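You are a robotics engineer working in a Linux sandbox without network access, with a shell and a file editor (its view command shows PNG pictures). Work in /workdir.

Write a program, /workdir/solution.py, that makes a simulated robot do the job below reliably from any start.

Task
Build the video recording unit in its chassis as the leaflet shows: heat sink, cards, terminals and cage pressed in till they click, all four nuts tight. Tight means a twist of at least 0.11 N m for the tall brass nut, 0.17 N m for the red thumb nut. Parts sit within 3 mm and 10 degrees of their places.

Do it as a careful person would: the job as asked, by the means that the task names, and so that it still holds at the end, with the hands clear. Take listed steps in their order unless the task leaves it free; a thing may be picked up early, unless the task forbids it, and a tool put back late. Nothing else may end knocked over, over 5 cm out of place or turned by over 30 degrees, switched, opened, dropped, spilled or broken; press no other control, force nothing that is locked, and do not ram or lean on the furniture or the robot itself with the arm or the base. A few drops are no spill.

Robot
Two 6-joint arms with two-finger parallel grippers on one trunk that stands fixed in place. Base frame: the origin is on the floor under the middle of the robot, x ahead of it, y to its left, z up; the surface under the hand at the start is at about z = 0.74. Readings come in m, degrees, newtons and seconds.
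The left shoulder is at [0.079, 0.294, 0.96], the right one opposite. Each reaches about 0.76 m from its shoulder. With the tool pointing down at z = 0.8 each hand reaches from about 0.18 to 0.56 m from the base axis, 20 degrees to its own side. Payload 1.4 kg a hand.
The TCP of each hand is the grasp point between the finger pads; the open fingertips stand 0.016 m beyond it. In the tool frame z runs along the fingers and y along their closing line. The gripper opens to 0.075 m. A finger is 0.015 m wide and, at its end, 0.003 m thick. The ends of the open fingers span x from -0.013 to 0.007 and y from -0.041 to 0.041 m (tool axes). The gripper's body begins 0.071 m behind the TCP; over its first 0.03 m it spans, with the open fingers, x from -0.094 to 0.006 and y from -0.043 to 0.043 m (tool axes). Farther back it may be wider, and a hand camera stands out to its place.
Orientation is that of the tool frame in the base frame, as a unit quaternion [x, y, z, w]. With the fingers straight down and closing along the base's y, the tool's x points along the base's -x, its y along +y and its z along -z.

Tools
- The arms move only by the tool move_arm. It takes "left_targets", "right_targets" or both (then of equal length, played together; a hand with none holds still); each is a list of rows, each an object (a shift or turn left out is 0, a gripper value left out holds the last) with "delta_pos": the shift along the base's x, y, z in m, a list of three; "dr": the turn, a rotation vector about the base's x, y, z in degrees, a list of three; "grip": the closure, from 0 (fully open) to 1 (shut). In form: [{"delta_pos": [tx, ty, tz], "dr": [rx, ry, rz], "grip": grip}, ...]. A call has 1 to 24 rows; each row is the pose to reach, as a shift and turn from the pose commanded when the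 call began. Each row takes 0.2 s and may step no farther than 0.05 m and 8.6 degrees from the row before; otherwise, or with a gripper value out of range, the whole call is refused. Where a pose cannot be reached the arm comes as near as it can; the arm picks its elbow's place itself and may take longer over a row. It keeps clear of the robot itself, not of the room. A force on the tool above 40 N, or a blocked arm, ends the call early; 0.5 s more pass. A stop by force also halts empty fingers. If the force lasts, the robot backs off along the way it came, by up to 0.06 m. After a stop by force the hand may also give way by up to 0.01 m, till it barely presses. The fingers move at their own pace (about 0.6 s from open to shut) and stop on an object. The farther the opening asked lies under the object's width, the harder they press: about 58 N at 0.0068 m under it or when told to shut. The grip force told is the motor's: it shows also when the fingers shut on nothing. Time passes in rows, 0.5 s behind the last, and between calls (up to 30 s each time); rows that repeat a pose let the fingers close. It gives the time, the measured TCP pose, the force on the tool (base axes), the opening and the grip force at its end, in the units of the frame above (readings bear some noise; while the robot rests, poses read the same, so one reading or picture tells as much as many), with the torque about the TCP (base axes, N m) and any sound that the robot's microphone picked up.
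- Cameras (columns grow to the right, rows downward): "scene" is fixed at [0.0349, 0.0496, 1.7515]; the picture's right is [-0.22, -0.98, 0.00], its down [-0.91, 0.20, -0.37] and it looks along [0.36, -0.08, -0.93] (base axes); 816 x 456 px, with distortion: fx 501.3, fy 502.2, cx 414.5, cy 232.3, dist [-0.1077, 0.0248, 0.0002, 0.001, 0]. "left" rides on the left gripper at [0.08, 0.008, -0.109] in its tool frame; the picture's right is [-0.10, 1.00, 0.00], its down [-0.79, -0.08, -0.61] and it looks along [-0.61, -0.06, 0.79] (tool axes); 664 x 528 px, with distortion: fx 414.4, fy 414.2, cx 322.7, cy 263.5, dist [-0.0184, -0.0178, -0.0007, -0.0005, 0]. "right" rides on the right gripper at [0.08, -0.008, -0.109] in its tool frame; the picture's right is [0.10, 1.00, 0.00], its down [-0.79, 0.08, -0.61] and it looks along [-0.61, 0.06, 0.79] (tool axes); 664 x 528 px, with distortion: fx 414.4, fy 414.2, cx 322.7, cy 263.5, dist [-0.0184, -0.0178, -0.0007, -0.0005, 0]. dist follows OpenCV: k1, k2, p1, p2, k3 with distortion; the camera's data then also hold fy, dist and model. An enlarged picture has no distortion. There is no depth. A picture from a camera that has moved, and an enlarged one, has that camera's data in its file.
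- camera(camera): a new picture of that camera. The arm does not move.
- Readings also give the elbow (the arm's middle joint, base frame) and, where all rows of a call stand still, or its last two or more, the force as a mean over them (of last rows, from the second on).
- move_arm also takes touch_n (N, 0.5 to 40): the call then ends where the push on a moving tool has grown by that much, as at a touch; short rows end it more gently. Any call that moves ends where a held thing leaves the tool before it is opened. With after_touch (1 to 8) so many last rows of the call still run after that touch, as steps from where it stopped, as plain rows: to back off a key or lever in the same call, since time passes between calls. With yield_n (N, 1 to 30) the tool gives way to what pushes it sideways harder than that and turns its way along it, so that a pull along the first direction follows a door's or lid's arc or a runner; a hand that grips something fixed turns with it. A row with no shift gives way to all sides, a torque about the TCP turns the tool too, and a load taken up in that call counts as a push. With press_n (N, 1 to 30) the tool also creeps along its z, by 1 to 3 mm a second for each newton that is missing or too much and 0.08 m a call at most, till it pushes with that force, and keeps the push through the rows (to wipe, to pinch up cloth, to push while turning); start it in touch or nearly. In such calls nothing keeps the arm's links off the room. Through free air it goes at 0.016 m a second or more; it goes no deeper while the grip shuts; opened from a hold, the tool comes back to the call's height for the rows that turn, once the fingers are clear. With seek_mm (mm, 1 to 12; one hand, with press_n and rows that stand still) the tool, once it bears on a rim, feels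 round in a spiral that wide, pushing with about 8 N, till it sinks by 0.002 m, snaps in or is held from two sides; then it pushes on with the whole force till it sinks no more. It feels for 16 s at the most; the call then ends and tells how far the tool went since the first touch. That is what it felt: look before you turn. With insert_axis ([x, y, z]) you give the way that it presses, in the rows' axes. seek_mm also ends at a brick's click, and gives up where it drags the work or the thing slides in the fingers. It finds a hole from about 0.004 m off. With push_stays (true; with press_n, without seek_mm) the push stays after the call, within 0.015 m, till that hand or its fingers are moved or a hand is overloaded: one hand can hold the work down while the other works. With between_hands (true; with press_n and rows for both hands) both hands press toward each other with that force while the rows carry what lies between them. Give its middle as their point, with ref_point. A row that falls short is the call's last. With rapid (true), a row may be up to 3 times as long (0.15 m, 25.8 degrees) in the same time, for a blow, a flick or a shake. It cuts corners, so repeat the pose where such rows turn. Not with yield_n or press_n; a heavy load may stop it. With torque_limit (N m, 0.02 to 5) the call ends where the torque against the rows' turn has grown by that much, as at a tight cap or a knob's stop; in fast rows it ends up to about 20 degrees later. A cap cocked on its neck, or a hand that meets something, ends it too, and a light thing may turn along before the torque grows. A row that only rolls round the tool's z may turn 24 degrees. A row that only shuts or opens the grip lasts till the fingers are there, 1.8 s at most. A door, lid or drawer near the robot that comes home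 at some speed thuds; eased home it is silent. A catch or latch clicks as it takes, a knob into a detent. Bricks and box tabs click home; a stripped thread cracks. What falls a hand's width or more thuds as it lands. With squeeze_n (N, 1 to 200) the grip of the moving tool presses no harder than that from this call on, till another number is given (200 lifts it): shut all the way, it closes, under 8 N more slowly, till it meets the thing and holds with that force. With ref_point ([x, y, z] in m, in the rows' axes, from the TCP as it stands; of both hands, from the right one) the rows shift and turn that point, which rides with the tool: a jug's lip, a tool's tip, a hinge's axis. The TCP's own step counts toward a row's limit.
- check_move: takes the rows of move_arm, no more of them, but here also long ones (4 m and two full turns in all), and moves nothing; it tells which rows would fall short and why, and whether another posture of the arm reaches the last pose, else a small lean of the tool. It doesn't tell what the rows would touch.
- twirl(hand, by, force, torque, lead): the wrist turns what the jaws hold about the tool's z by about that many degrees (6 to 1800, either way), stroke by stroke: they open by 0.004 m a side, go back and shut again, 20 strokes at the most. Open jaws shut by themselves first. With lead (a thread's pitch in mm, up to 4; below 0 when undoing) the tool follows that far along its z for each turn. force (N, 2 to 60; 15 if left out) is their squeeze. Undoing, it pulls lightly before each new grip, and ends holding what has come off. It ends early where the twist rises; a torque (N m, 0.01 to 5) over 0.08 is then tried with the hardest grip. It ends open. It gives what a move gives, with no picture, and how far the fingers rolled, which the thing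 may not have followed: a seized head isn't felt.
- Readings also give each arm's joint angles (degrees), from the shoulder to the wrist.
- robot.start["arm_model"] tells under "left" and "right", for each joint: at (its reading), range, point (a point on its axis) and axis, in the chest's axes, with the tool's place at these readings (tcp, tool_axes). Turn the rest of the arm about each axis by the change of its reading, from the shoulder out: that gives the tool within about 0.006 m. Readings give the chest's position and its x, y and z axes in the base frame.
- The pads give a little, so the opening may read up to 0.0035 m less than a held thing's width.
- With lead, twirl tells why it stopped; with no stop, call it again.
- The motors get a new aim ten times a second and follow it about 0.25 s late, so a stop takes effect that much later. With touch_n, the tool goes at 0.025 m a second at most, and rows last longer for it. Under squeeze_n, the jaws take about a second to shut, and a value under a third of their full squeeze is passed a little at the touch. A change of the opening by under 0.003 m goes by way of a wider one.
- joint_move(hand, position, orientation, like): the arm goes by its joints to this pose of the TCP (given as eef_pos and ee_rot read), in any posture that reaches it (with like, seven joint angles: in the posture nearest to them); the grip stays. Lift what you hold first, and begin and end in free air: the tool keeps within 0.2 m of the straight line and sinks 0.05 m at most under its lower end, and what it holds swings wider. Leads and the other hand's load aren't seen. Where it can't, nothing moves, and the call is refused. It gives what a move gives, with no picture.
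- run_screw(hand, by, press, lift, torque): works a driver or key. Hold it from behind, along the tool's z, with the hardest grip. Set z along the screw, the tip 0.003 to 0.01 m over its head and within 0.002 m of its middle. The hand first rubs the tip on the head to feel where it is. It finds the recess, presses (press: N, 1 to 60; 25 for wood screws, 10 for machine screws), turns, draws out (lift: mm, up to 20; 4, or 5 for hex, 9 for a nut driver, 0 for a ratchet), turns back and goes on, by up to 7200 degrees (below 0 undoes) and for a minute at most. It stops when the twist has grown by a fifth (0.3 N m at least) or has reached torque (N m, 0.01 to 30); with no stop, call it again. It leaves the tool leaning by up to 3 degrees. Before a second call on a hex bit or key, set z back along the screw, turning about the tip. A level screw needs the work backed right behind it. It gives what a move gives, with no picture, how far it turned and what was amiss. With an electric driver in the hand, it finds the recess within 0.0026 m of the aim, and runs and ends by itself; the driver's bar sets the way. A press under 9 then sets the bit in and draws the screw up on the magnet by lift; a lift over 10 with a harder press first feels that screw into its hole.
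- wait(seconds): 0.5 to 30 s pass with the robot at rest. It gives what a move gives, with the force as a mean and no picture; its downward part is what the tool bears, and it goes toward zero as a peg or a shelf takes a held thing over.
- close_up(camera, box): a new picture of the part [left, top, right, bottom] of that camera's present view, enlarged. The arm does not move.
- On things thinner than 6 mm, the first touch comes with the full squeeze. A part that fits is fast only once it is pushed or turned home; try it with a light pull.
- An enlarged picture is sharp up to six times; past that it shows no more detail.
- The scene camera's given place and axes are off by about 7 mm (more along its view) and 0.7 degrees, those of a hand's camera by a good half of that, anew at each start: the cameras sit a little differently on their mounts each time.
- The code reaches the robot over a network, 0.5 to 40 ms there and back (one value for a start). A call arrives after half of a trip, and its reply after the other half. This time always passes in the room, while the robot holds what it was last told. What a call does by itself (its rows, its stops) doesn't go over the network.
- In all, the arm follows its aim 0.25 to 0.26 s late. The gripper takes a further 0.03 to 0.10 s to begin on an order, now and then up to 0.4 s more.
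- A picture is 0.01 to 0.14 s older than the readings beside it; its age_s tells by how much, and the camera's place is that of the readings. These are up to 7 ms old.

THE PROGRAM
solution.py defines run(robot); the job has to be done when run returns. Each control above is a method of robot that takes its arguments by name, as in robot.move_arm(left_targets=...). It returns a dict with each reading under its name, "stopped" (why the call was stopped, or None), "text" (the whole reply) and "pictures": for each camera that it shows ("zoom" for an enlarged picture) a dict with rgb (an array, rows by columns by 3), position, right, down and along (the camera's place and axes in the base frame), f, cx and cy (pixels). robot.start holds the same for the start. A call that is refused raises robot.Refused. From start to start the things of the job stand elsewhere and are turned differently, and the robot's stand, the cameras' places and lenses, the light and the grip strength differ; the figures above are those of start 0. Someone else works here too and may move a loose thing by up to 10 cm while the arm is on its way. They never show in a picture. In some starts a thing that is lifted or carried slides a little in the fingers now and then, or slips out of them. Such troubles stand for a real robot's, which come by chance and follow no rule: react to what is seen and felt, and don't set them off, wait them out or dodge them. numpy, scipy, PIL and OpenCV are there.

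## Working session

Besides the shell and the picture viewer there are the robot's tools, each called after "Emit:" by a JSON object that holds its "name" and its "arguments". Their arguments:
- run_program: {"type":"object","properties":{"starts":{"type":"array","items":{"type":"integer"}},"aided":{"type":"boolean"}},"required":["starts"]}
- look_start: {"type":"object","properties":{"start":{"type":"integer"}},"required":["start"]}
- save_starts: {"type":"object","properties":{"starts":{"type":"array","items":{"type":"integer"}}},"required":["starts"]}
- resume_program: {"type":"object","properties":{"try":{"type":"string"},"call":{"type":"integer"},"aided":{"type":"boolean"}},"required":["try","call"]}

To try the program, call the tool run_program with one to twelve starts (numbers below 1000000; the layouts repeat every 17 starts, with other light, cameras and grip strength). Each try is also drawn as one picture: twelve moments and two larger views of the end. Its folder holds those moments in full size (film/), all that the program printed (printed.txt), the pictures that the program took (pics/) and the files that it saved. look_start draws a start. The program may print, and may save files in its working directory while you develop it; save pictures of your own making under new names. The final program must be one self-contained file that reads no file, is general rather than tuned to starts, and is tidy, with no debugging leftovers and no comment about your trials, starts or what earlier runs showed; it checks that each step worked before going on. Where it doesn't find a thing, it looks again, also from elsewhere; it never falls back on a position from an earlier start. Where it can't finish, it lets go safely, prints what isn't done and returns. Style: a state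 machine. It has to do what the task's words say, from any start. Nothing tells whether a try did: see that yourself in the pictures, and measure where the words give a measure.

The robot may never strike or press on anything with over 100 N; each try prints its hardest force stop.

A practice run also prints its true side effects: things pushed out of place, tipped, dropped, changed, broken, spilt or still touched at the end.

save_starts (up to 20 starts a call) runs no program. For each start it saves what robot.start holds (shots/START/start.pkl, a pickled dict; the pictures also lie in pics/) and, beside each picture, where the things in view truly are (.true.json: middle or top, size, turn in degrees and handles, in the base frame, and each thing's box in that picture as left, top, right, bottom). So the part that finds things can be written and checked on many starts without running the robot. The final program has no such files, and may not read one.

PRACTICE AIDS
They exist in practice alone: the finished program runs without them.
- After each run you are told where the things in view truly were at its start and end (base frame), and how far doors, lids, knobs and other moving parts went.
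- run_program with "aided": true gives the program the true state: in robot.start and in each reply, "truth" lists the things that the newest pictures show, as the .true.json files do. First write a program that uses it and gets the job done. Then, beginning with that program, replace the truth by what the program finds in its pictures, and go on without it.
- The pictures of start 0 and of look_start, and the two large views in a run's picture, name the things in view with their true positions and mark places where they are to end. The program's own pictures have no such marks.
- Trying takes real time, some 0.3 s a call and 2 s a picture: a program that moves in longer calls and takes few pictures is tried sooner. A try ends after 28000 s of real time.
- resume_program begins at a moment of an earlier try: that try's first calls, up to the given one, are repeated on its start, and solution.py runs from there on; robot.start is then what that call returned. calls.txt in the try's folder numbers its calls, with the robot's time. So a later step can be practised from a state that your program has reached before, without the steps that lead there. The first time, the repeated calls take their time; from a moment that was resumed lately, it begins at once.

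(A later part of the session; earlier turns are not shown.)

```bash
cd /workdir; cat src/a_geometry.py src/b_models.py
```

```text
"""Builds the video recording unit with two soft arms and their hand cameras.

Lengths are in millimetres and angles in degrees. The world frame has its origin on the mat under the middle of
the chassis. Every part is modelled as it sits in the finished unit, with its origin in the middle of its foot.
"""
import copy
import functools
import itertools

import cv2
import numpy as np
from scipy import sparse
from scipy.spatial import ConvexHull
from scipy.spatial.transform import Rotation

cv2.setNumThreads(1)

# ---------------------------------------------------------------------------------------------------- geometry

X, Y, Z = np.eye(3)
SIDES = {"left": 1, "right": -1}


def unit(v):
    return np.asarray(v, float) / max(np.linalg.norm(v), 1e-12)


def spin(vector):
    """Rotation matrix of a rotation vector in degrees."""
    return cv2.Rodrigues(np.radians(np.asarray(vector, float)))[0]


def spin_of(R):
    """Rotation vector in degrees of a rotation matrix."""
    return Rotation.from_matrix(R[:3, :3]).as_rotvec(degrees=True)


def angle(a, b):
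    return float(np.degrees(np.arccos(np.clip(unit(a) @ unit(b), -1, 1))))


def pose(p=(0, 0, 0), R=None):
    T = np.eye(4)
    T[:3, 3] = p
    if R is not None:
        T[:3, :3] = R
    return T


def inv(T):
    return pose(-T[:3, :3].T @ T[:3, 3], T[:3, :3].T)


def apply(T, points):
    return np.asarray(points) @ T[:3, :3].T + T[:3, 3]


def shifted(T, d):
    return pose(T[:3, 3] + d, T[:3, :3])


def turned(T, vector, about):
    """The pose T after a turn by a world rotation vector about a world point."""
    R = spin(vector)
    return pose(about + R @ (T[:3, 3] - about), R @ T[:3, :3])


def blend(A, B, s, point=(0, 0, 0)):
    """The pose a share s of the way from A to B, with the given point of the body moving straight."""
    R = spin(s * spin_of(B[:3, :3] @ A[:3, :3].T)) @ A[:3, :3]
    return pose((1 - s) * apply(A, point) + s * apply(B, point) - R @ point, R)


def gap(A, B, point=(0, 0, 0)):
    """Distance of a body point and angle between two poses."""
    return (float(np.linalg.norm(apply(A, point) - apply(B, point))),
            float(np.linalg.norm(spin_of(A[:3, :3] @ B[:3, :3].T))))


def swing(a, b):
    """The smallest rotation vector that turns direction a into direction b."""
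    axis = np.cross(a, b)
    if np.linalg.norm(axis) < 1e-9:
        axis = np.cross(a, X if abs(unit(a)[0]) < 0.9 else Y)
    return unit(axis) * angle(a, b)


class Solid:
    """A convex piece of a model, with the lines on it that a camera may see."""

    def __init__(self, corners, colour, lines=(), barrel=None):
        self.corners = np.array(corners, float)
        self.colour = colour
        self.lines = [np.array(line, float) for line in lines]
        self.barrel = barrel
        planes = ConvexHull(self.corners).equations
        self.planes = planes[np.sort(np.unique(planes.round(5) + 0.0, axis=0, return_index=True)[1])]

    def depth(self, points):
        """Signed distance of points from the solid, negative inside."""
        return (points @ self.planes[:, :3].T + self.planes[:, 3]).max(-1)

    def ridges(self):
        """The straight edges of the hull."""
        on = np.abs(self.corners @ self.planes[:, :3].T + self.planes[:, 3]) < 1e-3
        return [self.corners[[i, j]] for i, j in itertools.combinations(range(len(on)), 2)
                if (on[i] & on[j]).sum() >= 2]


def box(x, y, z, colour, drawn=True):
    corners = np.array(list(itertools.product(x, y, z)), float)
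    lines = [corners[[i, i + bit]] for i in range(8) for bit in (1, 2, 4) if not i & bit]
    return Solid(corners, colour, lines if drawn else ())


def span(middle, length):
    return middle - length / 2, middle + length / 2


def ring(centre, radius, axis=2, count=32):
    a = np.linspace(0, 2 * np.pi, count + 1)
    return np.asarray(centre) + radius * np.roll(np.c_[0 * a, np.cos(a), np.sin(a)], axis, 1)


def barrel(foot, radius, length, colour, axis=2):
    ends = np.array([foot, foot + length * np.eye(3)[axis]], float)
    corners = np.vstack([ring(e, radius, axis, 12)[:-1] for e in ends])
    return Solid(corners, colour, [ring(e, radius, axis) for e in ends], (ends, radius))


def patch(x, y, z):
    """The outline of an upright or level rectangle; one of the three ranges is a single number."""
    corners = np.array(list(itertools.product(*map(np.atleast_1d, (x, y, z)))), float)
    return corners[[0, 1, 3, 2, 0]]


def socket(middle, opening, z, wall, chamfer, colour):
    """Four walls round an opening whose mouth is chamfered."""
    section = [(0, z[0]), (wall, z[0]), (wall, z[1]), (chamfer, z[1]), (0, z[1] - chamfer)]
    solids = []
    for axis, sign in itertools.product((0, 1), (-1, 1)):
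        def rail(out, height, extra):
            ends = np.tile([*middle, height], (2, 1)).astype(float)
            ends[:, axis] += sign * (opening[axis] / 2 + out)
            ends[:, 1 - axis] += span(0, opening[1 - axis] + 2 * extra)
            return ends

        lines = [rail(out, height, out) for out, height in section]
        lines += [np.array([lines[1][axis ^ (sign > 0)], lines[2][axis ^ (sign > 0)]])]
        solids.append(Solid(np.vstack([rail(*s, wall) for s in section]), colour, lines))
    return solids


def along(lines, step):
    """Evenly spaced points on polylines, with their tangents."""
    points, tangents = [np.zeros((0, 3))], [np.zeros((0, 3))]
    for line in lines:
        d = np.diff(line, axis=0)
        length = np.linalg.norm(d, axis=1)
        run = np.r_[0, np.cumsum(length)]
        count = max(int(round(run[-1] / step)), 1 if len(line) == 2 else 8)
        s = (np.arange(count) + 0.5) / count * run[-1]
        k = np.searchsorted(run, s) - 1
        tangents.append(d[k] / length[k, None])
        points.append(line[k] + tangents[-1] * (s - run[k])[:, None])
    return np.vstack(points), np.vstack(tangents)


class Model:
    """A rigid thing made of convex solids, with marks (polylines) drawn and paints (solids) laid on it."""

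    def __init__(self, solids, marks=(), step=1.5, halo=0.8, paints=()):
        self.solids, self.step, self.halo, self.paints = solids, step, halo, paints
        self.planes = np.vstack([s.planes for s in solids]).astype(np.float32)
        self.first = np.cumsum([0] + [len(s.planes) for s in solids])[:-1]
        self.corners = np.vstack([s.corners for s in solids])
        self.low, self.high = self.corners.min(0), self.corners.max(0)
        self.middle = (self.low + self.high) / 2
        self.radius = float(np.linalg.norm(self.corners - self.middle, axis=1).max())
        self.skin = np.vstack([self.corners, along([r for s in solids for r in s.ridges()], 4.0)[0]])
        self.marks = marks
        self._edges = None

    def depths(self, points):
        points = np.asarray(points, np.float32)
        return np.maximum.reduceat(points @ self.planes[:, :3].T + self.planes[:, 3], self.first, axis=1)

    def depth(self, points):
        return self.depths(points).min(1)

    def edges(self):
        """Points and tangents on the creases, colour borders and marks."""
        if self._edges is None:
            p, t = along([line for s in self.solids for line in s.lines], self.step)
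            u = np.cross(t, np.where(np.abs(t[:, 2:]) > 0.9, X, Z))
            u /= np.linalg.norm(u, axis=1, keepdims=True)
            v = np.cross(t, u)
            colours = np.unique([s.colour for s in self.solids], return_inverse=True)[1]
            around = []
            for a, b in ((1, 1), (1, -1), (-1, -1), (-1, 1)):
                d = self.depths(p + 0.45 * (a * u + b * v))
                around.append(np.where(d.min(1) < 0, colours[d.argmin(1)], -1))
            around = np.array(around)
            flush = ((around == np.roll(around, 1, 0)).sum(0) == 2) & ((around < 0).sum(0) == 2)
            keep = (around < 0).any(0) & ~flush
            keep &= self._first_of_its_place(p)
            mp, mt = along(self.marks, self.step)
            self._edges = np.vstack([p[keep], mp]), np.vstack([t[keep], mt])
        return self._edges

    @staticmethod
    def _first_of_its_place(points):
        keep = np.zeros(len(points), bool)
        keep[np.unique(points.round(1) + 0.0, axis=0, return_index=True)[1]] = True
        return keep

    def outline(self, eye):
        """The edges, with the flanks of round solids as seen from the eye (model frame)."""
        lines = []
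        for s in self.solids:
            if s.barrel:
                ends, radius = s.barrel
                side = radius * unit(np.cross(ends[1] - ends[0], eye - ends[0]))
                lines += [ends + side, ends - side]
        p, t = along(lines, self.step)
        return np.vstack([self.edges()[0], p]), np.vstack([self.edges()[1], t])

    def entry(self, eye, points, grow=0.0):
        """For each ray from the eye to a point and each solid: the share of the way at which it enters (or inf)."""
        start = (self.planes[:, :3] @ eye + self.planes[:, 3] - grow).astype(np.float32)
        rate = np.asarray(points - eye, np.float32) @ self.planes[:, :3].T
        with np.errstate(divide="ignore", invalid="ignore"):
            cross = -start / rate
        enter = np.maximum.reduceat(np.where(rate < 0, cross, 0), self.first, axis=1)
        leave = np.minimum.reduceat(np.where(rate >= 0, cross, np.inf), self.first, axis=1)
        return np.where(enter < leave, enter, np.inf)

    def hides(self, eye, points, grow=-0.12):
        return self.entry(eye, points, grow).min(1) < 1

    def colours_seen(self, eye, points):
        """The colour at which each ray from the eye through a point meets the model; empty where it misses."""
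        entries = self.entry(eye, points)
        share = entries.min(1)
        names = np.array([s.colour for s in self.solids], "U8")[entries.argmin(1)]
        hits = eye + np.minimum(share, 9)[:, None] * (points - eye)
        for paint in self.paints:
            names[paint.depth(hits) < 0] = paint.colour
        return np.where(np.isfinite(share), names, "")

# ------------------------------------------------------------------------------------------------------ models

TABLE_Z, TABLE_FRONT = -10.0, -295.0
MAT = ((-254.3, 92.9), (-325.8, 291.5))
FLOOR_Z, BOARD_Z, PCB = 5.0, 9.0, 1.6
BOARD_AT = np.array([10.0, 35.0, BOARD_Z])
STUDS = ((30.0, -5.0), (-24.0, 75.0))
STUD_TOP = 20.2
POSTS = ((53.0, -24.5), (-53.0, -24.5))
SHOULDER_Z, POST_TOP = 82.0, 93.0
LID_HEIGHT, LID_WALL = 67.0, 2.0


def at(x, y, z):
    return np.array([x, y, z], float)


def block(middle, size, z, colour, drawn=True):
    return box(span(middle[0], size[0]), span(middle[1], size[1]), z, colour, drawn)


def fence(middle, size, wall, z, colour):
    """Four plain walls of the given outer size."""
    (x, y), (a, b) = middle, size
    return [solid for s in (-0.5, 0.5) for solid in (block((x + s * (a - wall), y), (wall, b), z, colour),
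                                                     block((x, y + s * (b - wall)), (a - 2 * wall, wall), z, colour))]


def chassis_solids():
    floor = (FLOOR_Z, BOARD_Z)
    solids = [block((0, 0), (125, 185), (0, FLOOR_Z), "grey")]
    solids += fence((0, 0), (130, 190), 2.5, (0, 24.5), "black") + fence((0, 0), (146, 206), 7.7, (0, 6), "wood")
    for x, y in STUDS:
        solids += [barrel(at(x, y, FLOOR_Z), 3.8, 4, "brass"), barrel(at(x, y, BOARD_Z), 1.9, 10, "brass")]
    for x, y in POSTS:
        solids += [barrel(at(x, y, FLOOR_Z), 4.35, SHOULDER_Z - FLOOR_Z, "steel"),
                   barrel(at(x, y, SHOULDER_Z), 2.45, POST_TOP - SHOULDER_Z, "steel")]
    for x, y in ((50, 79), (48, 41), (6, 35), (-30, -9), (-30, 29)):
        solids.append(barrel(at(x, y, FLOOR_Z), 3.8, floor[1] - floor[0], "black"))
    for s in (-1, 1):
        solids += [block((0, -60 + 29.1 * s), (60, 2.6), (FLOOR_Z, 15), "black"),
                   block((56.15 * s, -60), (2.6, 40), (FLOOR_Z, 15), "black")]
    solids += socket((-48, 40), (11.8, 41.7), (FLOOR_Z, 19.5), 2.1, 1.7, "black")
    return solids + socket((-58, 40), (4.4, 41.7), (FLOOR_Z, 19.2), 2.1, 1.7, "black")


HOLDERS = {
    "power card": ((-170, 262.8), (43.8, 3.8), 10), "terminal a": ((-170, 202.8), (8.6, 24.5), 5),
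    "terminal b": ((-170, 137.8), (8.6, 24.5), 5), "coin cell": ((-170, 77.8), (21.8, 5), 10),
    "fan": ((-132, 17.8), (11.8, 41.8), 6), "filter": ((-195, 17.8), (4.8, 41.8), 14),
    "memory card": ((-75, 167.8), (3.8, 55.8), 10), "disk a": ((-160, -157.2), (101.8, 16.8), 9.5),
    "disk b": ((-160, -222.2), (101.8, 16.8), 9.5)}


def mat_solids():
    solids = [box(*MAT, (TABLE_Z, 0), "mat")] + [block((32, y), (70, 6), (0, 7.7), "wood") for y in (199.8, 259.8)]
    for middle, opening, height in HOLDERS.values():
        solids += fence(middle, np.add(opening, 9.2), 4.6, (0, height), "wood")
    return solids


def board_model():
    def slot(middle, outer, top, colour):
        return socket(middle, np.subtract(outer, 5.2), (PCB, top), 2.6, 1.5, colour)

    solids = [block((0, 0), (94, 108), (0, PCB), "pcb"), block((-4, 4), (24, 24), (PCB, 2.5), "steel"),
              block((-3, -24), (7.5, 12), (PCB, 14.7), "yellow")]
    solids += [block((x, -24), (5.25, 12), (PCB, 14.7), "black") for x in (-9.375, 3.375)]
    solids += slot((-38, -8), (8.4, 60.4), 8.7, "white") + slot((10, 42), (48.4, 8.4), 8.6, "black")
    solids += slot((-16, -40), (26, 9), 8.7, "black") + slot((-4, 4), (38.2, 38.2), 4.6, "black")
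    solids += slot((36, 22), (11.3, 27.4), 7.4, "green") + slot((36, -10), (11.3, 27.4), 7.4, "green")
    chips = ((41, 46, 6, 6), (39, -42, 8, 10), (22, 12, 6, 10), (22, -6, 6, 8), (16, -22, 6, 8), (16, 29.5, 10, 7),
             (0, 29.5, 6, 7), (-16, 29.5, 8, 7), (-28, -0.5, 4, 19), (-38, -46, 10, 6))
    solids += [block(c[:2], c[2:], (PCB, 2.05), "black") for c in chips]
    return Model(solids, [ring(at(x, y, BOARD_Z + PCB) - BOARD_AT, r) for x, y in STUDS for r in (2.6, 5.1)])


def terminal_model():
    places = 4.52 * np.arange(-2, 3)
    return Model([block((0, 0), (9.85, 23.8), (6, 18.1), "green"), block((0, 0), (6, 22), (0, 6), "green")],
                 [ring(at(0, y, 18.2), 1.5, 2, 16) for y in places]
                 + [patch(x, span(y, 2.8), (8.2, 12.2)) for y in places for x in (-5, 5)], 0.6,
                 paints=[barrel(at(0, y, 17.5), 1.5, 1, "steel") for y in places]
                 + [block((0, y), (11, 2.8), (8.2, 12.2), "black") for y in places])


def cage_model():
    solids = [block((0, 0), (108, 54), (0, 2.3), "teal"), block((0, 0), (44, 3.8), (2.3, 40), "teal")]
    return Model(solids + [s for y in (-16, 16) for s in socket((0, y), (102.2, 16.6), (2.3, 22), 2.8, 1.5, "teal")])


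def lid_model():
    under = LID_HEIGHT - LID_WALL
    solids = fence((0, 0), (137, 197), LID_WALL, (0, under), "black")
    solids += [block((0, 0), (137, 197), (under, LID_HEIGHT), "black")]
    solids += [block((5.8 * k, 0), (2.8, 90), (LID_HEIGHT, 83), "steel") for k in range(-2, 3)]
    return Model(solids, [ring(at(x, y, LID_HEIGHT), 3) for x, y in POSTS], 2.0)


CHASSIS = Model(chassis_solids(), step=2.0)
FIXTURES = Model(mat_solids(), step=2.0)
KIT = Model(CHASSIS.solids + FIXTURES.solids, step=2.0)
SURROUNDINGS = Model([box((-55, 300), (312, 700), (TABLE_Z, 55), "tray"), box((-270, 90), (-700, -352), (TABLE_Z, 45), "tray"),
                      box((95, 400), (-700, -300), (TABLE_Z, 40), "cloth"),
                      Solid([(x, y, z) for x, z in ((100, TABLE_Z), (175, 260), (260, TABLE_Z)) for y in (-200, 200)], "paper")])
TRUNK = Model([box((-200, 165), (-380, 380), (500, 860), "trunk")]
              + [barrel(at(60, y, 500), 78, 530, "trunk") for y in (-300, 300)])
MODELS = {
    "board": board_model(),
    "brass nut": Model([barrel(at(0, 0, 0), 5.5, 13, "brass"), barrel(at(0, 0, 13), 7.75, 9, "brass")],
                       [ring(at(0, 0, z), 2.35) for z in (0, 22)], 0.6),
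    "coin cell": Model([barrel(at(0, -1.6, 10), 10, 3.2, "steel", 1)], step=0.7),
    "heat sink": Model([block((0, 0), (32, 32), (0, 4.3), "steel")]
                       + [block((0, 30 * (k / 7 - 0.5)), (32, 2), (4.3, 18.3), "steel") for k in range(8)], step=1.0),
    "power card": Model([block((0, 0), (42, 2), (0, 32), "red"), block((0, 0), (16, 10), (10.8, 28.8), "yellow")]
                        + [block((x, 0), (6, 4.7), (10.8, 28.8), "black") for x in (-15, 15)], step=0.7),
    "memory card": Model([block((0, 0), (2, 54), (0, 28), "blue")]
                         + [block((0, 12.7 * (k - 1.5)), (4.4, 10), (10, 25), "black") for k in range(4)], step=1.0),
    "terminal": terminal_model(),
    "fan": Model([block((0, 0), (9.5, 39.7), (0.15, 39.85), "black")],
                 [ring(at(x, 0, 20), r, 0) for x in (-4.85, 4.85) for r in (7.8, 18.5)], 1.0,
                 paints=[barrel(at(-6, 0, 20), 7.8, 12, "white", 0)]),
    "filter": Model([block((0, 0), (3, 40), (0, 56), "blue")], [patch(x, span(0, 34.5), (3, 42)) for x in (-1.5, 1.5)], 1.0,
                    paints=[block((0, 0), (4, 34.5), (3, 42), "steel")]),
    "cage": cage_model(),
    "disk": Model([block((0, 0), (100, 15), (0, 70), "black")], paints=[block((0, 0), (94, 16), (3, 67), "label")]),
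    "lid": lid_model(),
    "red nut": Model([barrel(at(0, 0, 0), 5.8, 5, "red"), barrel(at(0, 0, 5), 11.8, 9, "red")],
                     [ring(at(0, 0, z), 2.85) for z in (0, 14)], 0.6)}

# The finger's sections from its tip back: z, the x of its slanted edge and its thickness.
FINGER = ((16, -5.2, 2.8), (0.5, -18.7, 5.4), (-11, -31.5, 7.4), (-34, -60, 17), (-47, -94, 23.5), (-68, -94, 23.5))
FINGER_FRONT, WIDEST = 6.0, 75.0


def finger_solids(width):
    return [Solid([(x, sign * (width / 2 + y), z) for z, back, thick in pair for x in (FINGER_FRONT, back) for y in (0, thick)],
                  "hand") for sign in (-1, 1) for pair in zip(FINGER, FINGER[1:])]


def body_solids(side):
    eye = 8 * SIDES[side]
    cube = at(86, eye, -116) + np.array(list(itertools.product((-11.5, 11.5), repeat=3))) @ spin(37.6 * Y)
    return [box((-94, 6), (-43, 43), (-86, -56), "hand"), box((-94, -70), (-20, 20), (-112, -86), "hand"),
            barrel(at(-44, 0, -205), 30, 120, "hand"), box((-15, 80), span(eye, 11), (-122, -110), "hand"),
            Solid(cube, "hand")]


@functools.lru_cache(64)
def hand_cover(width):
    """What the hand hides from its own camera."""
    return Model(finger_solids(width) + [box((-94, 6), (-43 - width / 4, 43 + width / 4), (-86, -54), "hand")], halo=1.0)


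def finger_outlines(width):
    """The lines that bound both fingers in the picture of their own camera."""
    lines = ([(-5.13, 0, 16), (-18.66, 0, 0.5), (-38.18, 1.96, -17), (-60.14, 0.16, -34)],
             [(6, 2.81, 15.36), (6, 7.41, -11.11), (6, 16.43, -33)], [(6, 2, 16), (6, 0, 16), (-5.13, 0, 16)])
    marks = [(np.array(line) + width / 2 * Y) * (1, sign, 1) for line in lines for sign in (-1, 1)]
    return Model([box((-1, 1), (-1, 1), (40, 41), "hand", False)], marks, 0.8)
```

```bash
cd /workdir; cat src/c_vision.py src/d_kinematics.py src/e_world.py
```

```text
# ------------------------------------------------------------------------------------------------------ vision

EDGE_CONTRAST = 0.02
DIRECTIONS = 8
HAND_SIZE, HAND_FOCUS, HAND_CENTRE = np.array([664, 528]), 414.4, np.array([322.7, 263.5])


COLOURS = ["mat", "wood", "green", "pcb", "brass", "yellow", "red", "teal", "blue", "steel", "black", "white", "label"]
COLOUR_WEIGHT = 0.1


def colour_odds(rgb, white):
    return np.zeros(rgb.shape[:2] + (len(COLOURS),), np.float32)


def edge_strength(J, direction):
    """How clearly each pixel of a structure tensor lies on an edge whose normal has that angle (radians)."""
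    across = J @ np.float32([np.cos(direction) ** 2, np.sin(2 * direction), np.sin(direction) ** 2])
    return across / (across + (2 * EDGE_CONTRAST) ** 2) * (across / (J[..., 0] + J[..., 2] + 1e-9)) ** 3


class View:
    """A pinhole picture. T is the pose of its camera in whatever frame the caller works in."""

    def __init__(self, picture, T=None):
        self.rgb = picture["rgb"]
        self.f, self.centre = picture["f"], np.array([picture["cx"], picture["cy"]])
        if "dist" in picture:
            given, wanted = (np.array([[self.f, 0, self.centre[0]], [0, fy, self.centre[1]], [0, 0, 1]])
                             for fy in (picture["fy"], self.f))
            maps = cv2.initUndistortRectifyMap(given, np.asarray(picture["dist"]), None, wanted,
                                               self.rgb.shape[1::-1], cv2.CV_32FC1)
            self.rgb = cv2.remap(self.rgb, *maps, cv2.INTER_CUBIC, borderMode=cv2.BORDER_REPLICATE)
        self.size = np.array(self.rgb.shape[1::-1])
        self.told = pose(1000 * np.asarray(picture["position"]), Rotation.from_matrix(
            np.array([picture["right"], picture["down"], picture["along"]]).T).as_matrix())
        self.T = self.told if T is None else T
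        self._tensors, self._planes = {}, {}

    def pixels(self, points):
        q = apply(inv(self.T), points)
        return self.centre + self.f * q[..., :2] / np.maximum(q[..., 2:], 1.0)

    def inside(self, pixels, margin=3):
        return ((pixels > margin) & (pixels < self.size - 1 - margin)).all(-1)

    def rays(self, pixels):
        d = (np.asarray(pixels, float) - self.centre) / self.f
        return np.concatenate([d, np.ones_like(d[..., :1])], -1) @ self.T[:3, :3].T

    def on_level(self, pixels, z):
        d = self.rays(pixels)
        return self.T[:3, 3] + d * (z - self.T[2, 3]) / np.minimum(d[..., 2:], -0.05)

    def redrawn(self, R, f, size):
        """The picture as a camera in the same place would show it, with other axes, focal length and size."""
        other = copy.copy(self)
        other.T, other.f, other.size = pose(self.T[:3, 3], R), f, np.array([size, size])
        other.centre, other._tensors, other._planes = (other.size - 1) / 2, {}, {}
        source, target = (np.array([[v.f, 0, v.centre[0]], [0, v.f, v.centre[1]], [0, 0, 1]]) @ v.T[:3, :3].T
                          for v in (self, other))
        other.rgb = cv2.warpPerspective(cv2.GaussianBlur(self.rgb, (0, 0), max(0.4 * self.f / f, 0.3)),
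                                        target @ np.linalg.inv(source), (size, size), borderMode=cv2.BORDER_REPLICATE)
        return other

    def smooth(self):
        return cv2.blur(self.rgb, (3, 3))

    def tensor(self, level):
        """The colour structure tensor of the picture, halved so many times."""
        if level not in self._tensors:
            image = np.log(self.rgb.astype(np.float32) + 25)
            for _ in range(level):
                image = cv2.pyrDown(image)
            image = cv2.GaussianBlur(image, (0, 0), 0.8 if level == 0 else 0.4)
            gx, gy = (cv2.Scharr(image, cv2.CV_32F, *d, scale=1 / 32) for d in ((1, 0), (0, 1)))
            self._tensors[level] = np.dstack([(a * b).mean(2) for a, b in ((gx, gx), (gx, gy), (gy, gy))])
        return self._tensors[level]

    def edge_planes(self, level):
        """For each of some directions, how much more a pixel is an edge with that normal than its surroundings."""
        if level not in self._planes:
            planes = [edge_strength(self.tensor(level), k * np.pi / DIRECTIONS) for k in range(DIRECTIONS)]
            self._planes[level] = np.array([p - 0.5 * cv2.blur(p, (9, 9)) for p in planes])
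        return self._planes[level]

    def crossings(self, pixels, normals, reach):
        """Edges met along each normal within reach pixels: their offsets and their strengths (0 to 1)."""
        level = int(np.clip(np.log2(max(reach, 1) / 6), 0, 3))
        scale = 2 ** level
        steps = np.arange(-np.ceil(reach / scale) - 1, np.ceil(reach / scale) + 1.1, 0.7)
        grid = (pixels[:, None] / scale + steps[:, None] * normals[:, None]).astype(np.float32)
        J = cv2.remap(self.tensor(level), grid[..., 0], grid[..., 1], cv2.INTER_CUBIC)
        nx, ny = normals[:, :1], normals[:, 1:]
        across = np.maximum(J[..., 0] * nx * nx + 2 * J[..., 1] * nx * ny + J[..., 2] * ny * ny, 1e-10)
        share = np.clip(across / (np.abs(J[..., 0] + J[..., 2]) + 1e-9), 0, 1)
        g = np.log(across)
        before, here, after = g[:, :-2], g[:, 1:-1], g[:, 2:]
        strength = (across / (across + EDGE_CONTRAST ** 2) * share ** 4)[:, 1:-1]
        strength = np.where((here > before) & (here >= after), strength, 0)
        offset = steps[1:-1] + 0.35 * np.clip((after - before) / np.maximum(2 * here - before - after, 1e-6), -1, 1)
        best = np.argsort(-strength, axis=1)[:, :5]
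        return scale * np.take_along_axis(offset, best, 1), np.take_along_axis(strength, best, 1)


def seen_edges(model, T, view, covers=(), most=600):
    """The model's edge points and tangents (model frame) that show in a view. covers: (model, pose) in front."""
    eye = apply(inv(T), view.T[:3, 3])
    p, t = model.outline(eye)
    sight = (p - eye) / np.linalg.norm(p - eye, axis=1, keepdims=True)
    keep = view.inside(view.pixels(apply(T, p))) & (np.abs((sight * t).sum(1)) < 0.97)
    keep &= apply(inv(view.T) @ T, p)[:, 2] > 20
    p, t = p[keep], t[keep]
    if len(p) > 3 * most:
        pick = np.random.default_rng(0).permutation(len(p))[:3 * most]
        p, t = p[pick], t[pick]
    for other, where in [(model, T), *covers]:
        if len(p):
            local = inv(where) @ T
            keep = ~other.hides(apply(local, eye), apply(local, p), -0.12 if other is model else other.halo)
            p, t = p[keep], t[keep]
    return p, t


def image_normals(view, points, tangents):
    here = view.pixels(points)
    d = view.pixels(points + 0.1 * tangents) - here
    return here, d[:, ::-1] * (1, -1) / (np.linalg.norm(d, axis=1, keepdims=True) + 1e-12)


def pixel_rates(view, points, normals, about):
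    """How far each point moves along its image normal for a shift (mm) and a turn (degrees) about a point."""
    q = apply(inv(view.T), points)
    g = view.f / q[:, 2:] * np.c_[normals, -(normals * q[:, :2]).sum(1) / q[:, 2]] @ view.T[:3, :3].T
    return np.c_[g, np.radians(np.cross(points - about, g))]


def nearest_crossing(offsets, strengths, now, sigma):
    """Soft choice among the edges met: the way still to go, and how much it counts."""
    w = strengths * np.exp(-0.5 * ((offsets - now[:, None]) / sigma) ** 2)
    total = w.sum(1)
    return (w * offsets).sum(1) / (total + 1e-9) - now, total / (total + 0.3)


def trust(shift, turn):
    """Information matrix of a pose known to so many mm and degrees (numbers or triples)."""
    return np.diag(1 / np.r_[np.broadcast_to(shift, 3), np.broadcast_to(turn, 3)].astype(float) ** 2)


class Fit:
    """A pose, the share of the model's edges found there, their number and the pose's information matrix."""

    def __init__(self, T, score=0.0, count=0, info=None):
        self.T, self.score, self.count, self.info = T, score, count, info


def fit(model, views, T, prior, blurs=(2.0, 1.0, 0.5, 0.25), covers=(), about=None, anchor=None, most=600):
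    """Pulls a model onto the edges in the views, from far (blurs, in mm) to near.

    prior is the information on the pose anchor (T if none), for shifts of and turns about the point about.
    """
    anchor = T if anchor is None else anchor
    local = model.middle if about is None else apply(inv(T), about)
    result = Fit(T, info=prior)
    for blur in blurs:
        groups = []
        for view in views:
            p, t = seen_edges(model, T, view, covers, most)
            if len(p) > 3:
                world = apply(T, p)
                pixels, normals = image_normals(view, world, t @ T[:3, :3].T)
                sigma = max(blur * view.f / np.median(apply(inv(view.T), world)[:, 2]), 0.7)
                groups.append((view, p, pixels, normals, sigma, view.crossings(pixels, normals, 3 * sigma)))
        if not groups:
            return Fit(T, info=prior)
        for _ in range(5):
            centre = apply(T, local)
            off = np.r_[centre - apply(anchor, local), spin_of(T[:3, :3] @ anchor[:3, :3].T)]
            H, b, found = prior.copy(), -prior @ off, []
            for view, p, pixels, normals, sigma, (offsets, strengths) in groups:
                world = apply(T, p)
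                now = ((view.pixels(world) - pixels) * normals).sum(1)
                way, weight = nearest_crossing(offsets, strengths, now, sigma)
                J = pixel_rates(view, world, normals, centre)
                w = weight / (1.5 * sigma) ** 2 * min(1.0, 150 / len(p))
                H += J.T @ (J * w[:, None])
                b += J.T @ (w * way)
                found.append((strengths * np.exp(-0.5 * ((offsets - now[:, None]) / (1.3 * sigma)) ** 2)).max(1))
            step = 1.3 * np.linalg.solve(H, b)
            T = shifted(turned(T, step[3:], centre), step[:3])
        found = np.concatenate(found)
        result = Fit(T, float(found.mean()), len(found), H)
    return result


def slide(model, view, poses, reach, cell, covers=(), most=250):
    """Slides each pose across the picture by up to reach mm, in steps of about cell mm: [(score, pose)], best first."""
    depth = apply(inv(view.T) @ poses[0], model.middle)[2]
    level = int(np.clip(np.round(np.log2(cell * view.f / depth)), 0, 4))
    scale = 2 ** level
    r = int(np.ceil(reach * view.f / depth / scale))
    planes = np.pad(view.edge_planes(level), ((0, 0), (r + 1, r + 1), (r + 1, r + 1)))
    windows = np.lib.stride_tricks.sliding_window_view(planes, (2 * r + 1, 2 * r + 1), (1, 2))
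    results = []
    for T in poses:
        p, t = seen_edges(model, T, view, covers, most)
        if len(p) < 12:
            continue
        pixels, normals = image_normals(view, apply(T, p), t @ T[:3, :3].T)
        direction = np.round(np.arctan2(normals[:, 1], normals[:, 0]) / np.pi * DIRECTIONS).astype(int) % DIRECTIONS
        u, v = np.round(pixels / scale).astype(int).T + 1
        weight = np.bincount(direction)[direction] ** -0.4
        scores = np.tensordot((weight / weight.sum()).astype(np.float32), windows[direction, v, u], 1)
        dv, du = np.unravel_index(scores.argmax(), scores.shape)
        way = view.T[:3, :3] @ [du - r, dv - r, 0] * scale * np.median(apply(inv(view.T) @ T, p)[:, 2]) / view.f
        results.append((float(scores.max()), shifted(T, way)))
    return sorted(results, key=lambda item: -item[0])

# -------------------------------------------------------------------------------------------------- kinematics

SHOULDER, SHOULDER_OUT, UPPER, FORE, WRIST = np.array([60.0, 300.0, 960.0]), 20.0, 264.0, 252.24, 74.0
FLANGE = np.array([-44.0, 0.0, -166.3])
JOINT_LOW = np.array([-115.0, -80.0, 16.0, -69.0, -82.0, -112.0])
JOINT_HIGH = np.array([115.0, 110.0, 145.0, 97.0, 82.0, 112.0])
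DOWN = np.diag([-1.0, 1.0, -1.0])


def chain(side, q):
    """The tool's pose and each joint's point and axis (base frame) for joint angles: waist, shoulder, elbow,
    wrist pitch, wrist yaw and roll."""
    q = np.radians(q)
    out, across = np.array([np.cos(q[0]), np.sin(q[0]), 0]), np.array([-np.sin(q[0]), np.cos(q[0]), 0])
    lean = np.cumsum(q[1:4])[:, None]
    links = np.sin(lean) * out + np.cos(lean) * Z
    base = SHOULDER * (1, SIDES[side], 1)
    points = np.cumsum([base, SHOULDER_OUT * out, *(links * [[UPPER], [FORE], [WRIST]]), 0 * Z], axis=0)
    hinge = np.cos(lean[2]) * out - np.sin(lean[2]) * Z
    z, sideways = np.cos(q[4]) * links[2] + np.sin(q[4]) * across, np.cos(q[4]) * across - np.sin(q[4]) * links[2]
    R = np.array([np.cos(q[5]) * hinge + np.sin(q[5]) * sideways, np.cos(q[5]) * sideways - np.sin(q[5]) * hinge, z]).T
    return pose(points[4] - R @ FLANGE, R), points, np.array([Z, across, across, across, -hinge, z])


def joints(side, T):
    """Joint angles for tool poses (base frame; one or a stack). Out of reach, the elbow's angle is 0."""
    x, z = T[..., :3, 0], T[..., :3, 2]
    w = T[..., :3, 3] + T[..., :3, :3] @ FLANGE - SHOULDER * (1, SIDES[side], 1)
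    waist = np.arctan2(w[..., 1], w[..., 0])
    c, s = np.cos(waist), np.sin(waist)
    yaw = np.arcsin(np.clip(c * z[..., 1] - s * z[..., 0], -1, 1))
    lean = np.arctan2(c * z[..., 0] + s * z[..., 1], z[..., 2]) % (2 * np.pi)
    u = np.hypot(w[..., 0], w[..., 1]) - SHOULDER_OUT - WRIST * np.sin(lean)
    v = w[..., 2] - WRIST * np.cos(lean)
    elbow = np.arccos(np.clip((u * u + v * v - UPPER ** 2 - FORE ** 2) / (2 * UPPER * FORE), -1, 1))
    shoulder = np.arctan2(u, v) - np.arctan2(FORE * np.sin(elbow), UPPER + FORE * np.cos(elbow))
    x_out, x_across = c * x[..., 0] + s * x[..., 1], c * x[..., 1] - s * x[..., 0]
    roll = np.arctan2(np.cos(yaw) * x_across - np.sin(yaw) * (np.sin(lean) * x_out + np.cos(lean) * x[..., 2]),
                      np.cos(lean) * x_out - np.sin(lean) * x[..., 2])
    return np.degrees(np.stack([waist, shoulder, elbow, lean - shoulder - elbow, yaw, roll], -1))


def leeway(q):
    """Degrees by which the joint nearest to its limit stays inside it."""
    return np.minimum(q - JOINT_LOW, JOINT_HIGH - q).min(-1)


def jacobian(side, q, point=None):
    """Shift (mm) of the TCP or another point of the tool, and turn (degrees), for a degree of each joint."""
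    T, points, axes = chain(side, q)
    return np.vstack([np.radians(np.cross(axes, (T[:3, 3] if point is None else point) - points)).T, axes.T])

# ------------------------------------------------------------------------------------------------- free space

GRID_LOW, GRID_SIZE = np.array([-620, -700]), np.array([960, 1400])
RINGS = (0, 1, 2, 3, 5, 8, 12, 18)
HERE = np.eye(4)


def stamp(heights, model, T):
    """Raises a height map (tenths of a mm, one cell for each mm) to the top of a model."""
    for solid in model.solids:
        corners = apply(T, solid.corners)[:, :2] - GRID_LOW
        low, high = (np.clip(np.round(v).astype(int), 0, GRID_SIZE) for v in (corners.min(0), corners.max(0) + 1))
        x, y = np.ogrid[low[0]:high[0], low[1]:high[1]]
        top, bottom = np.full((x.size, y.size), 1e3), -1e3
        for a, b, c, d in solid.planes @ inv(T):
            level = -(a * (x + GRID_LOW[0]) + b * (y + GRID_LOW[1]) + d - 0.3 * np.hypot(a, b))
            if c >= -1e-6:
                top = np.minimum(top, level / max(c, 1e-6))
            else:
                bottom = np.maximum(bottom, level / c)
        window = heights[low[0]:high[0], low[1]:high[1]]
        window[:] = np.maximum(window, np.where(top > bottom, 10 * top, -1e4))


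@functools.cache
def bare_heights():
    heights = np.full(GRID_SIZE, 10 * TABLE_Z, np.int16)
    heights[:int(TABLE_FRONT) - GRID_LOW[0] - 15] = -2000
    stamp(heights, KIT, HERE)
    stamp(heights, SURROUNDINGS, HERE)
    return heights


def ground(points):
    """The height of the mat or the table at these places."""
    x, y = np.asarray(points)[..., 0], np.asarray(points)[..., 1]
    return np.where((x > MAT[0][0]) & (x < MAT[0][1]) & (y > MAT[1][0]) & (y < MAT[1][1]), 0.0, TABLE_Z)


class Relief:
    """The highest thing within each of some distances from every place on the table."""

    def __init__(self, things=()):
        heights = bare_heights().copy()
        for model, T in things:
            stamp(heights, model, T)
        levels = [heights]
        for r in range(1, RINGS[-1] + 1):
            heights = cv2.dilate(heights, cv2.getStructuringElement((cv2.MORPH_CROSS, cv2.MORPH_RECT)[r % 2], (3, 3)))
            if r in RINGS:
                levels.append(heights)
        self.levels = cv2.merge(levels).reshape(-1, len(RINGS))

    @staticmethod
    def cells(points):
        x, y = (np.clip(points[..., k] + (0.5 - GRID_LOW[k]), 0, GRID_SIZE[k] - 1).astype(np.int32) for k in (0, 1))
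        return x * GRID_SIZE[1] + y

    def height(self, points, ring=0):
        return self.levels[self.cells(points), ring] / 10

    def clearance(self, points):
        """How far points are from the nearest thing, up to the widest ring; negative under a surface."""
        over = points[..., 2:].astype(np.float32) - np.float32(0.1) * self.levels.take(self.cells(points), 0)
        nearest = np.minimum(over[..., 0], RINGS[-1])
        for k in range(1, len(RINGS)):
            nearest = np.minimum(nearest, np.maximum(over[..., k], RINGS[k - 1] + 0.5))
        return nearest

    def room(self, poses, shell):
        """The least clearance, beyond their allowances, of a shell's points at each of a stack of poses."""
        result = [np.zeros(0)]
        count = max(60000 // len(shell), 1)
        for k in range(0, len(poses), count):
            T = np.asarray(poses[k:k + count], np.float32)
            points = shell[:, :3] @ T[:, :3, :3].transpose(0, 2, 1) + T[:, None, :3, 3]
            result.append((self.clearance(points) - shell[:, 3]).min(1))
        return np.concatenate(result)

    def shows(self, eye, points):
        """Whether points are in plain sight from the eye."""
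        way = eye - points
        probes = points + np.arange(12, 160, 7)[:, None, None] * way
        return (self.height(probes, 2) < probes[..., 2]).all(0)


def surface(solids, spacing):
    """Points spread over the faces of solids."""
    points = []
    for solid in solids:
        for a, b, c in solid.corners[ConvexHull(solid.corners).simplices]:
            n = int(2 * max(np.linalg.norm(b - a), np.linalg.norm(c - a)) / spacing) + 1
            u, v = np.array([(i, j) for i in range(n + 1) for j in range(n + 1 - i)]).T[..., None] / n
            points.append(a + u * (b - a) + v * (c - a))
    ridges = along([ridge for solid in solids for ridge in solid.ridges()], spacing)[0]
    points = np.vstack([ridges, *points])
    first = np.unique(np.floor(points / spacing), axis=0, return_index=True)[1]
    return np.vstack([solid.corners for solid in solids] + [points[first]])


def shell_of(points, allowance):
    return np.c_[points, np.broadcast_to(allowance, len(points))].astype(np.float32)


@functools.cache
def hand_parts(side, rough):
    """Points on one finger and on the rest of the hand, each with the clearance that it needs at the least."""
    finger, body = finger_solids(0)[len(FINGER) - 1:], body_solids(side)
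    if rough:
        points = [np.unique(np.vstack([s.corners for s in solids]), axis=0) for solids in (finger[:4], body[-1:])]
    else:
        points = [np.vstack([surface(finger[:2], 3), surface(finger[2:], 7)]), surface(body, 9)]
    return [shell_of(p, np.interp(-p[:, 2], (-16, 0, 15, 60, 200), (0, 0.3, 1.5, 3.5, 6))) for p in points]


def hand_shell(side, width, rough=False):
    finger, body = hand_parts(side, rough)
    finger = finger + np.float32([0, width / 2, 0, 0])
    return np.vstack([finger, finger * np.float32([1, -1, 1, 1]), body])
```

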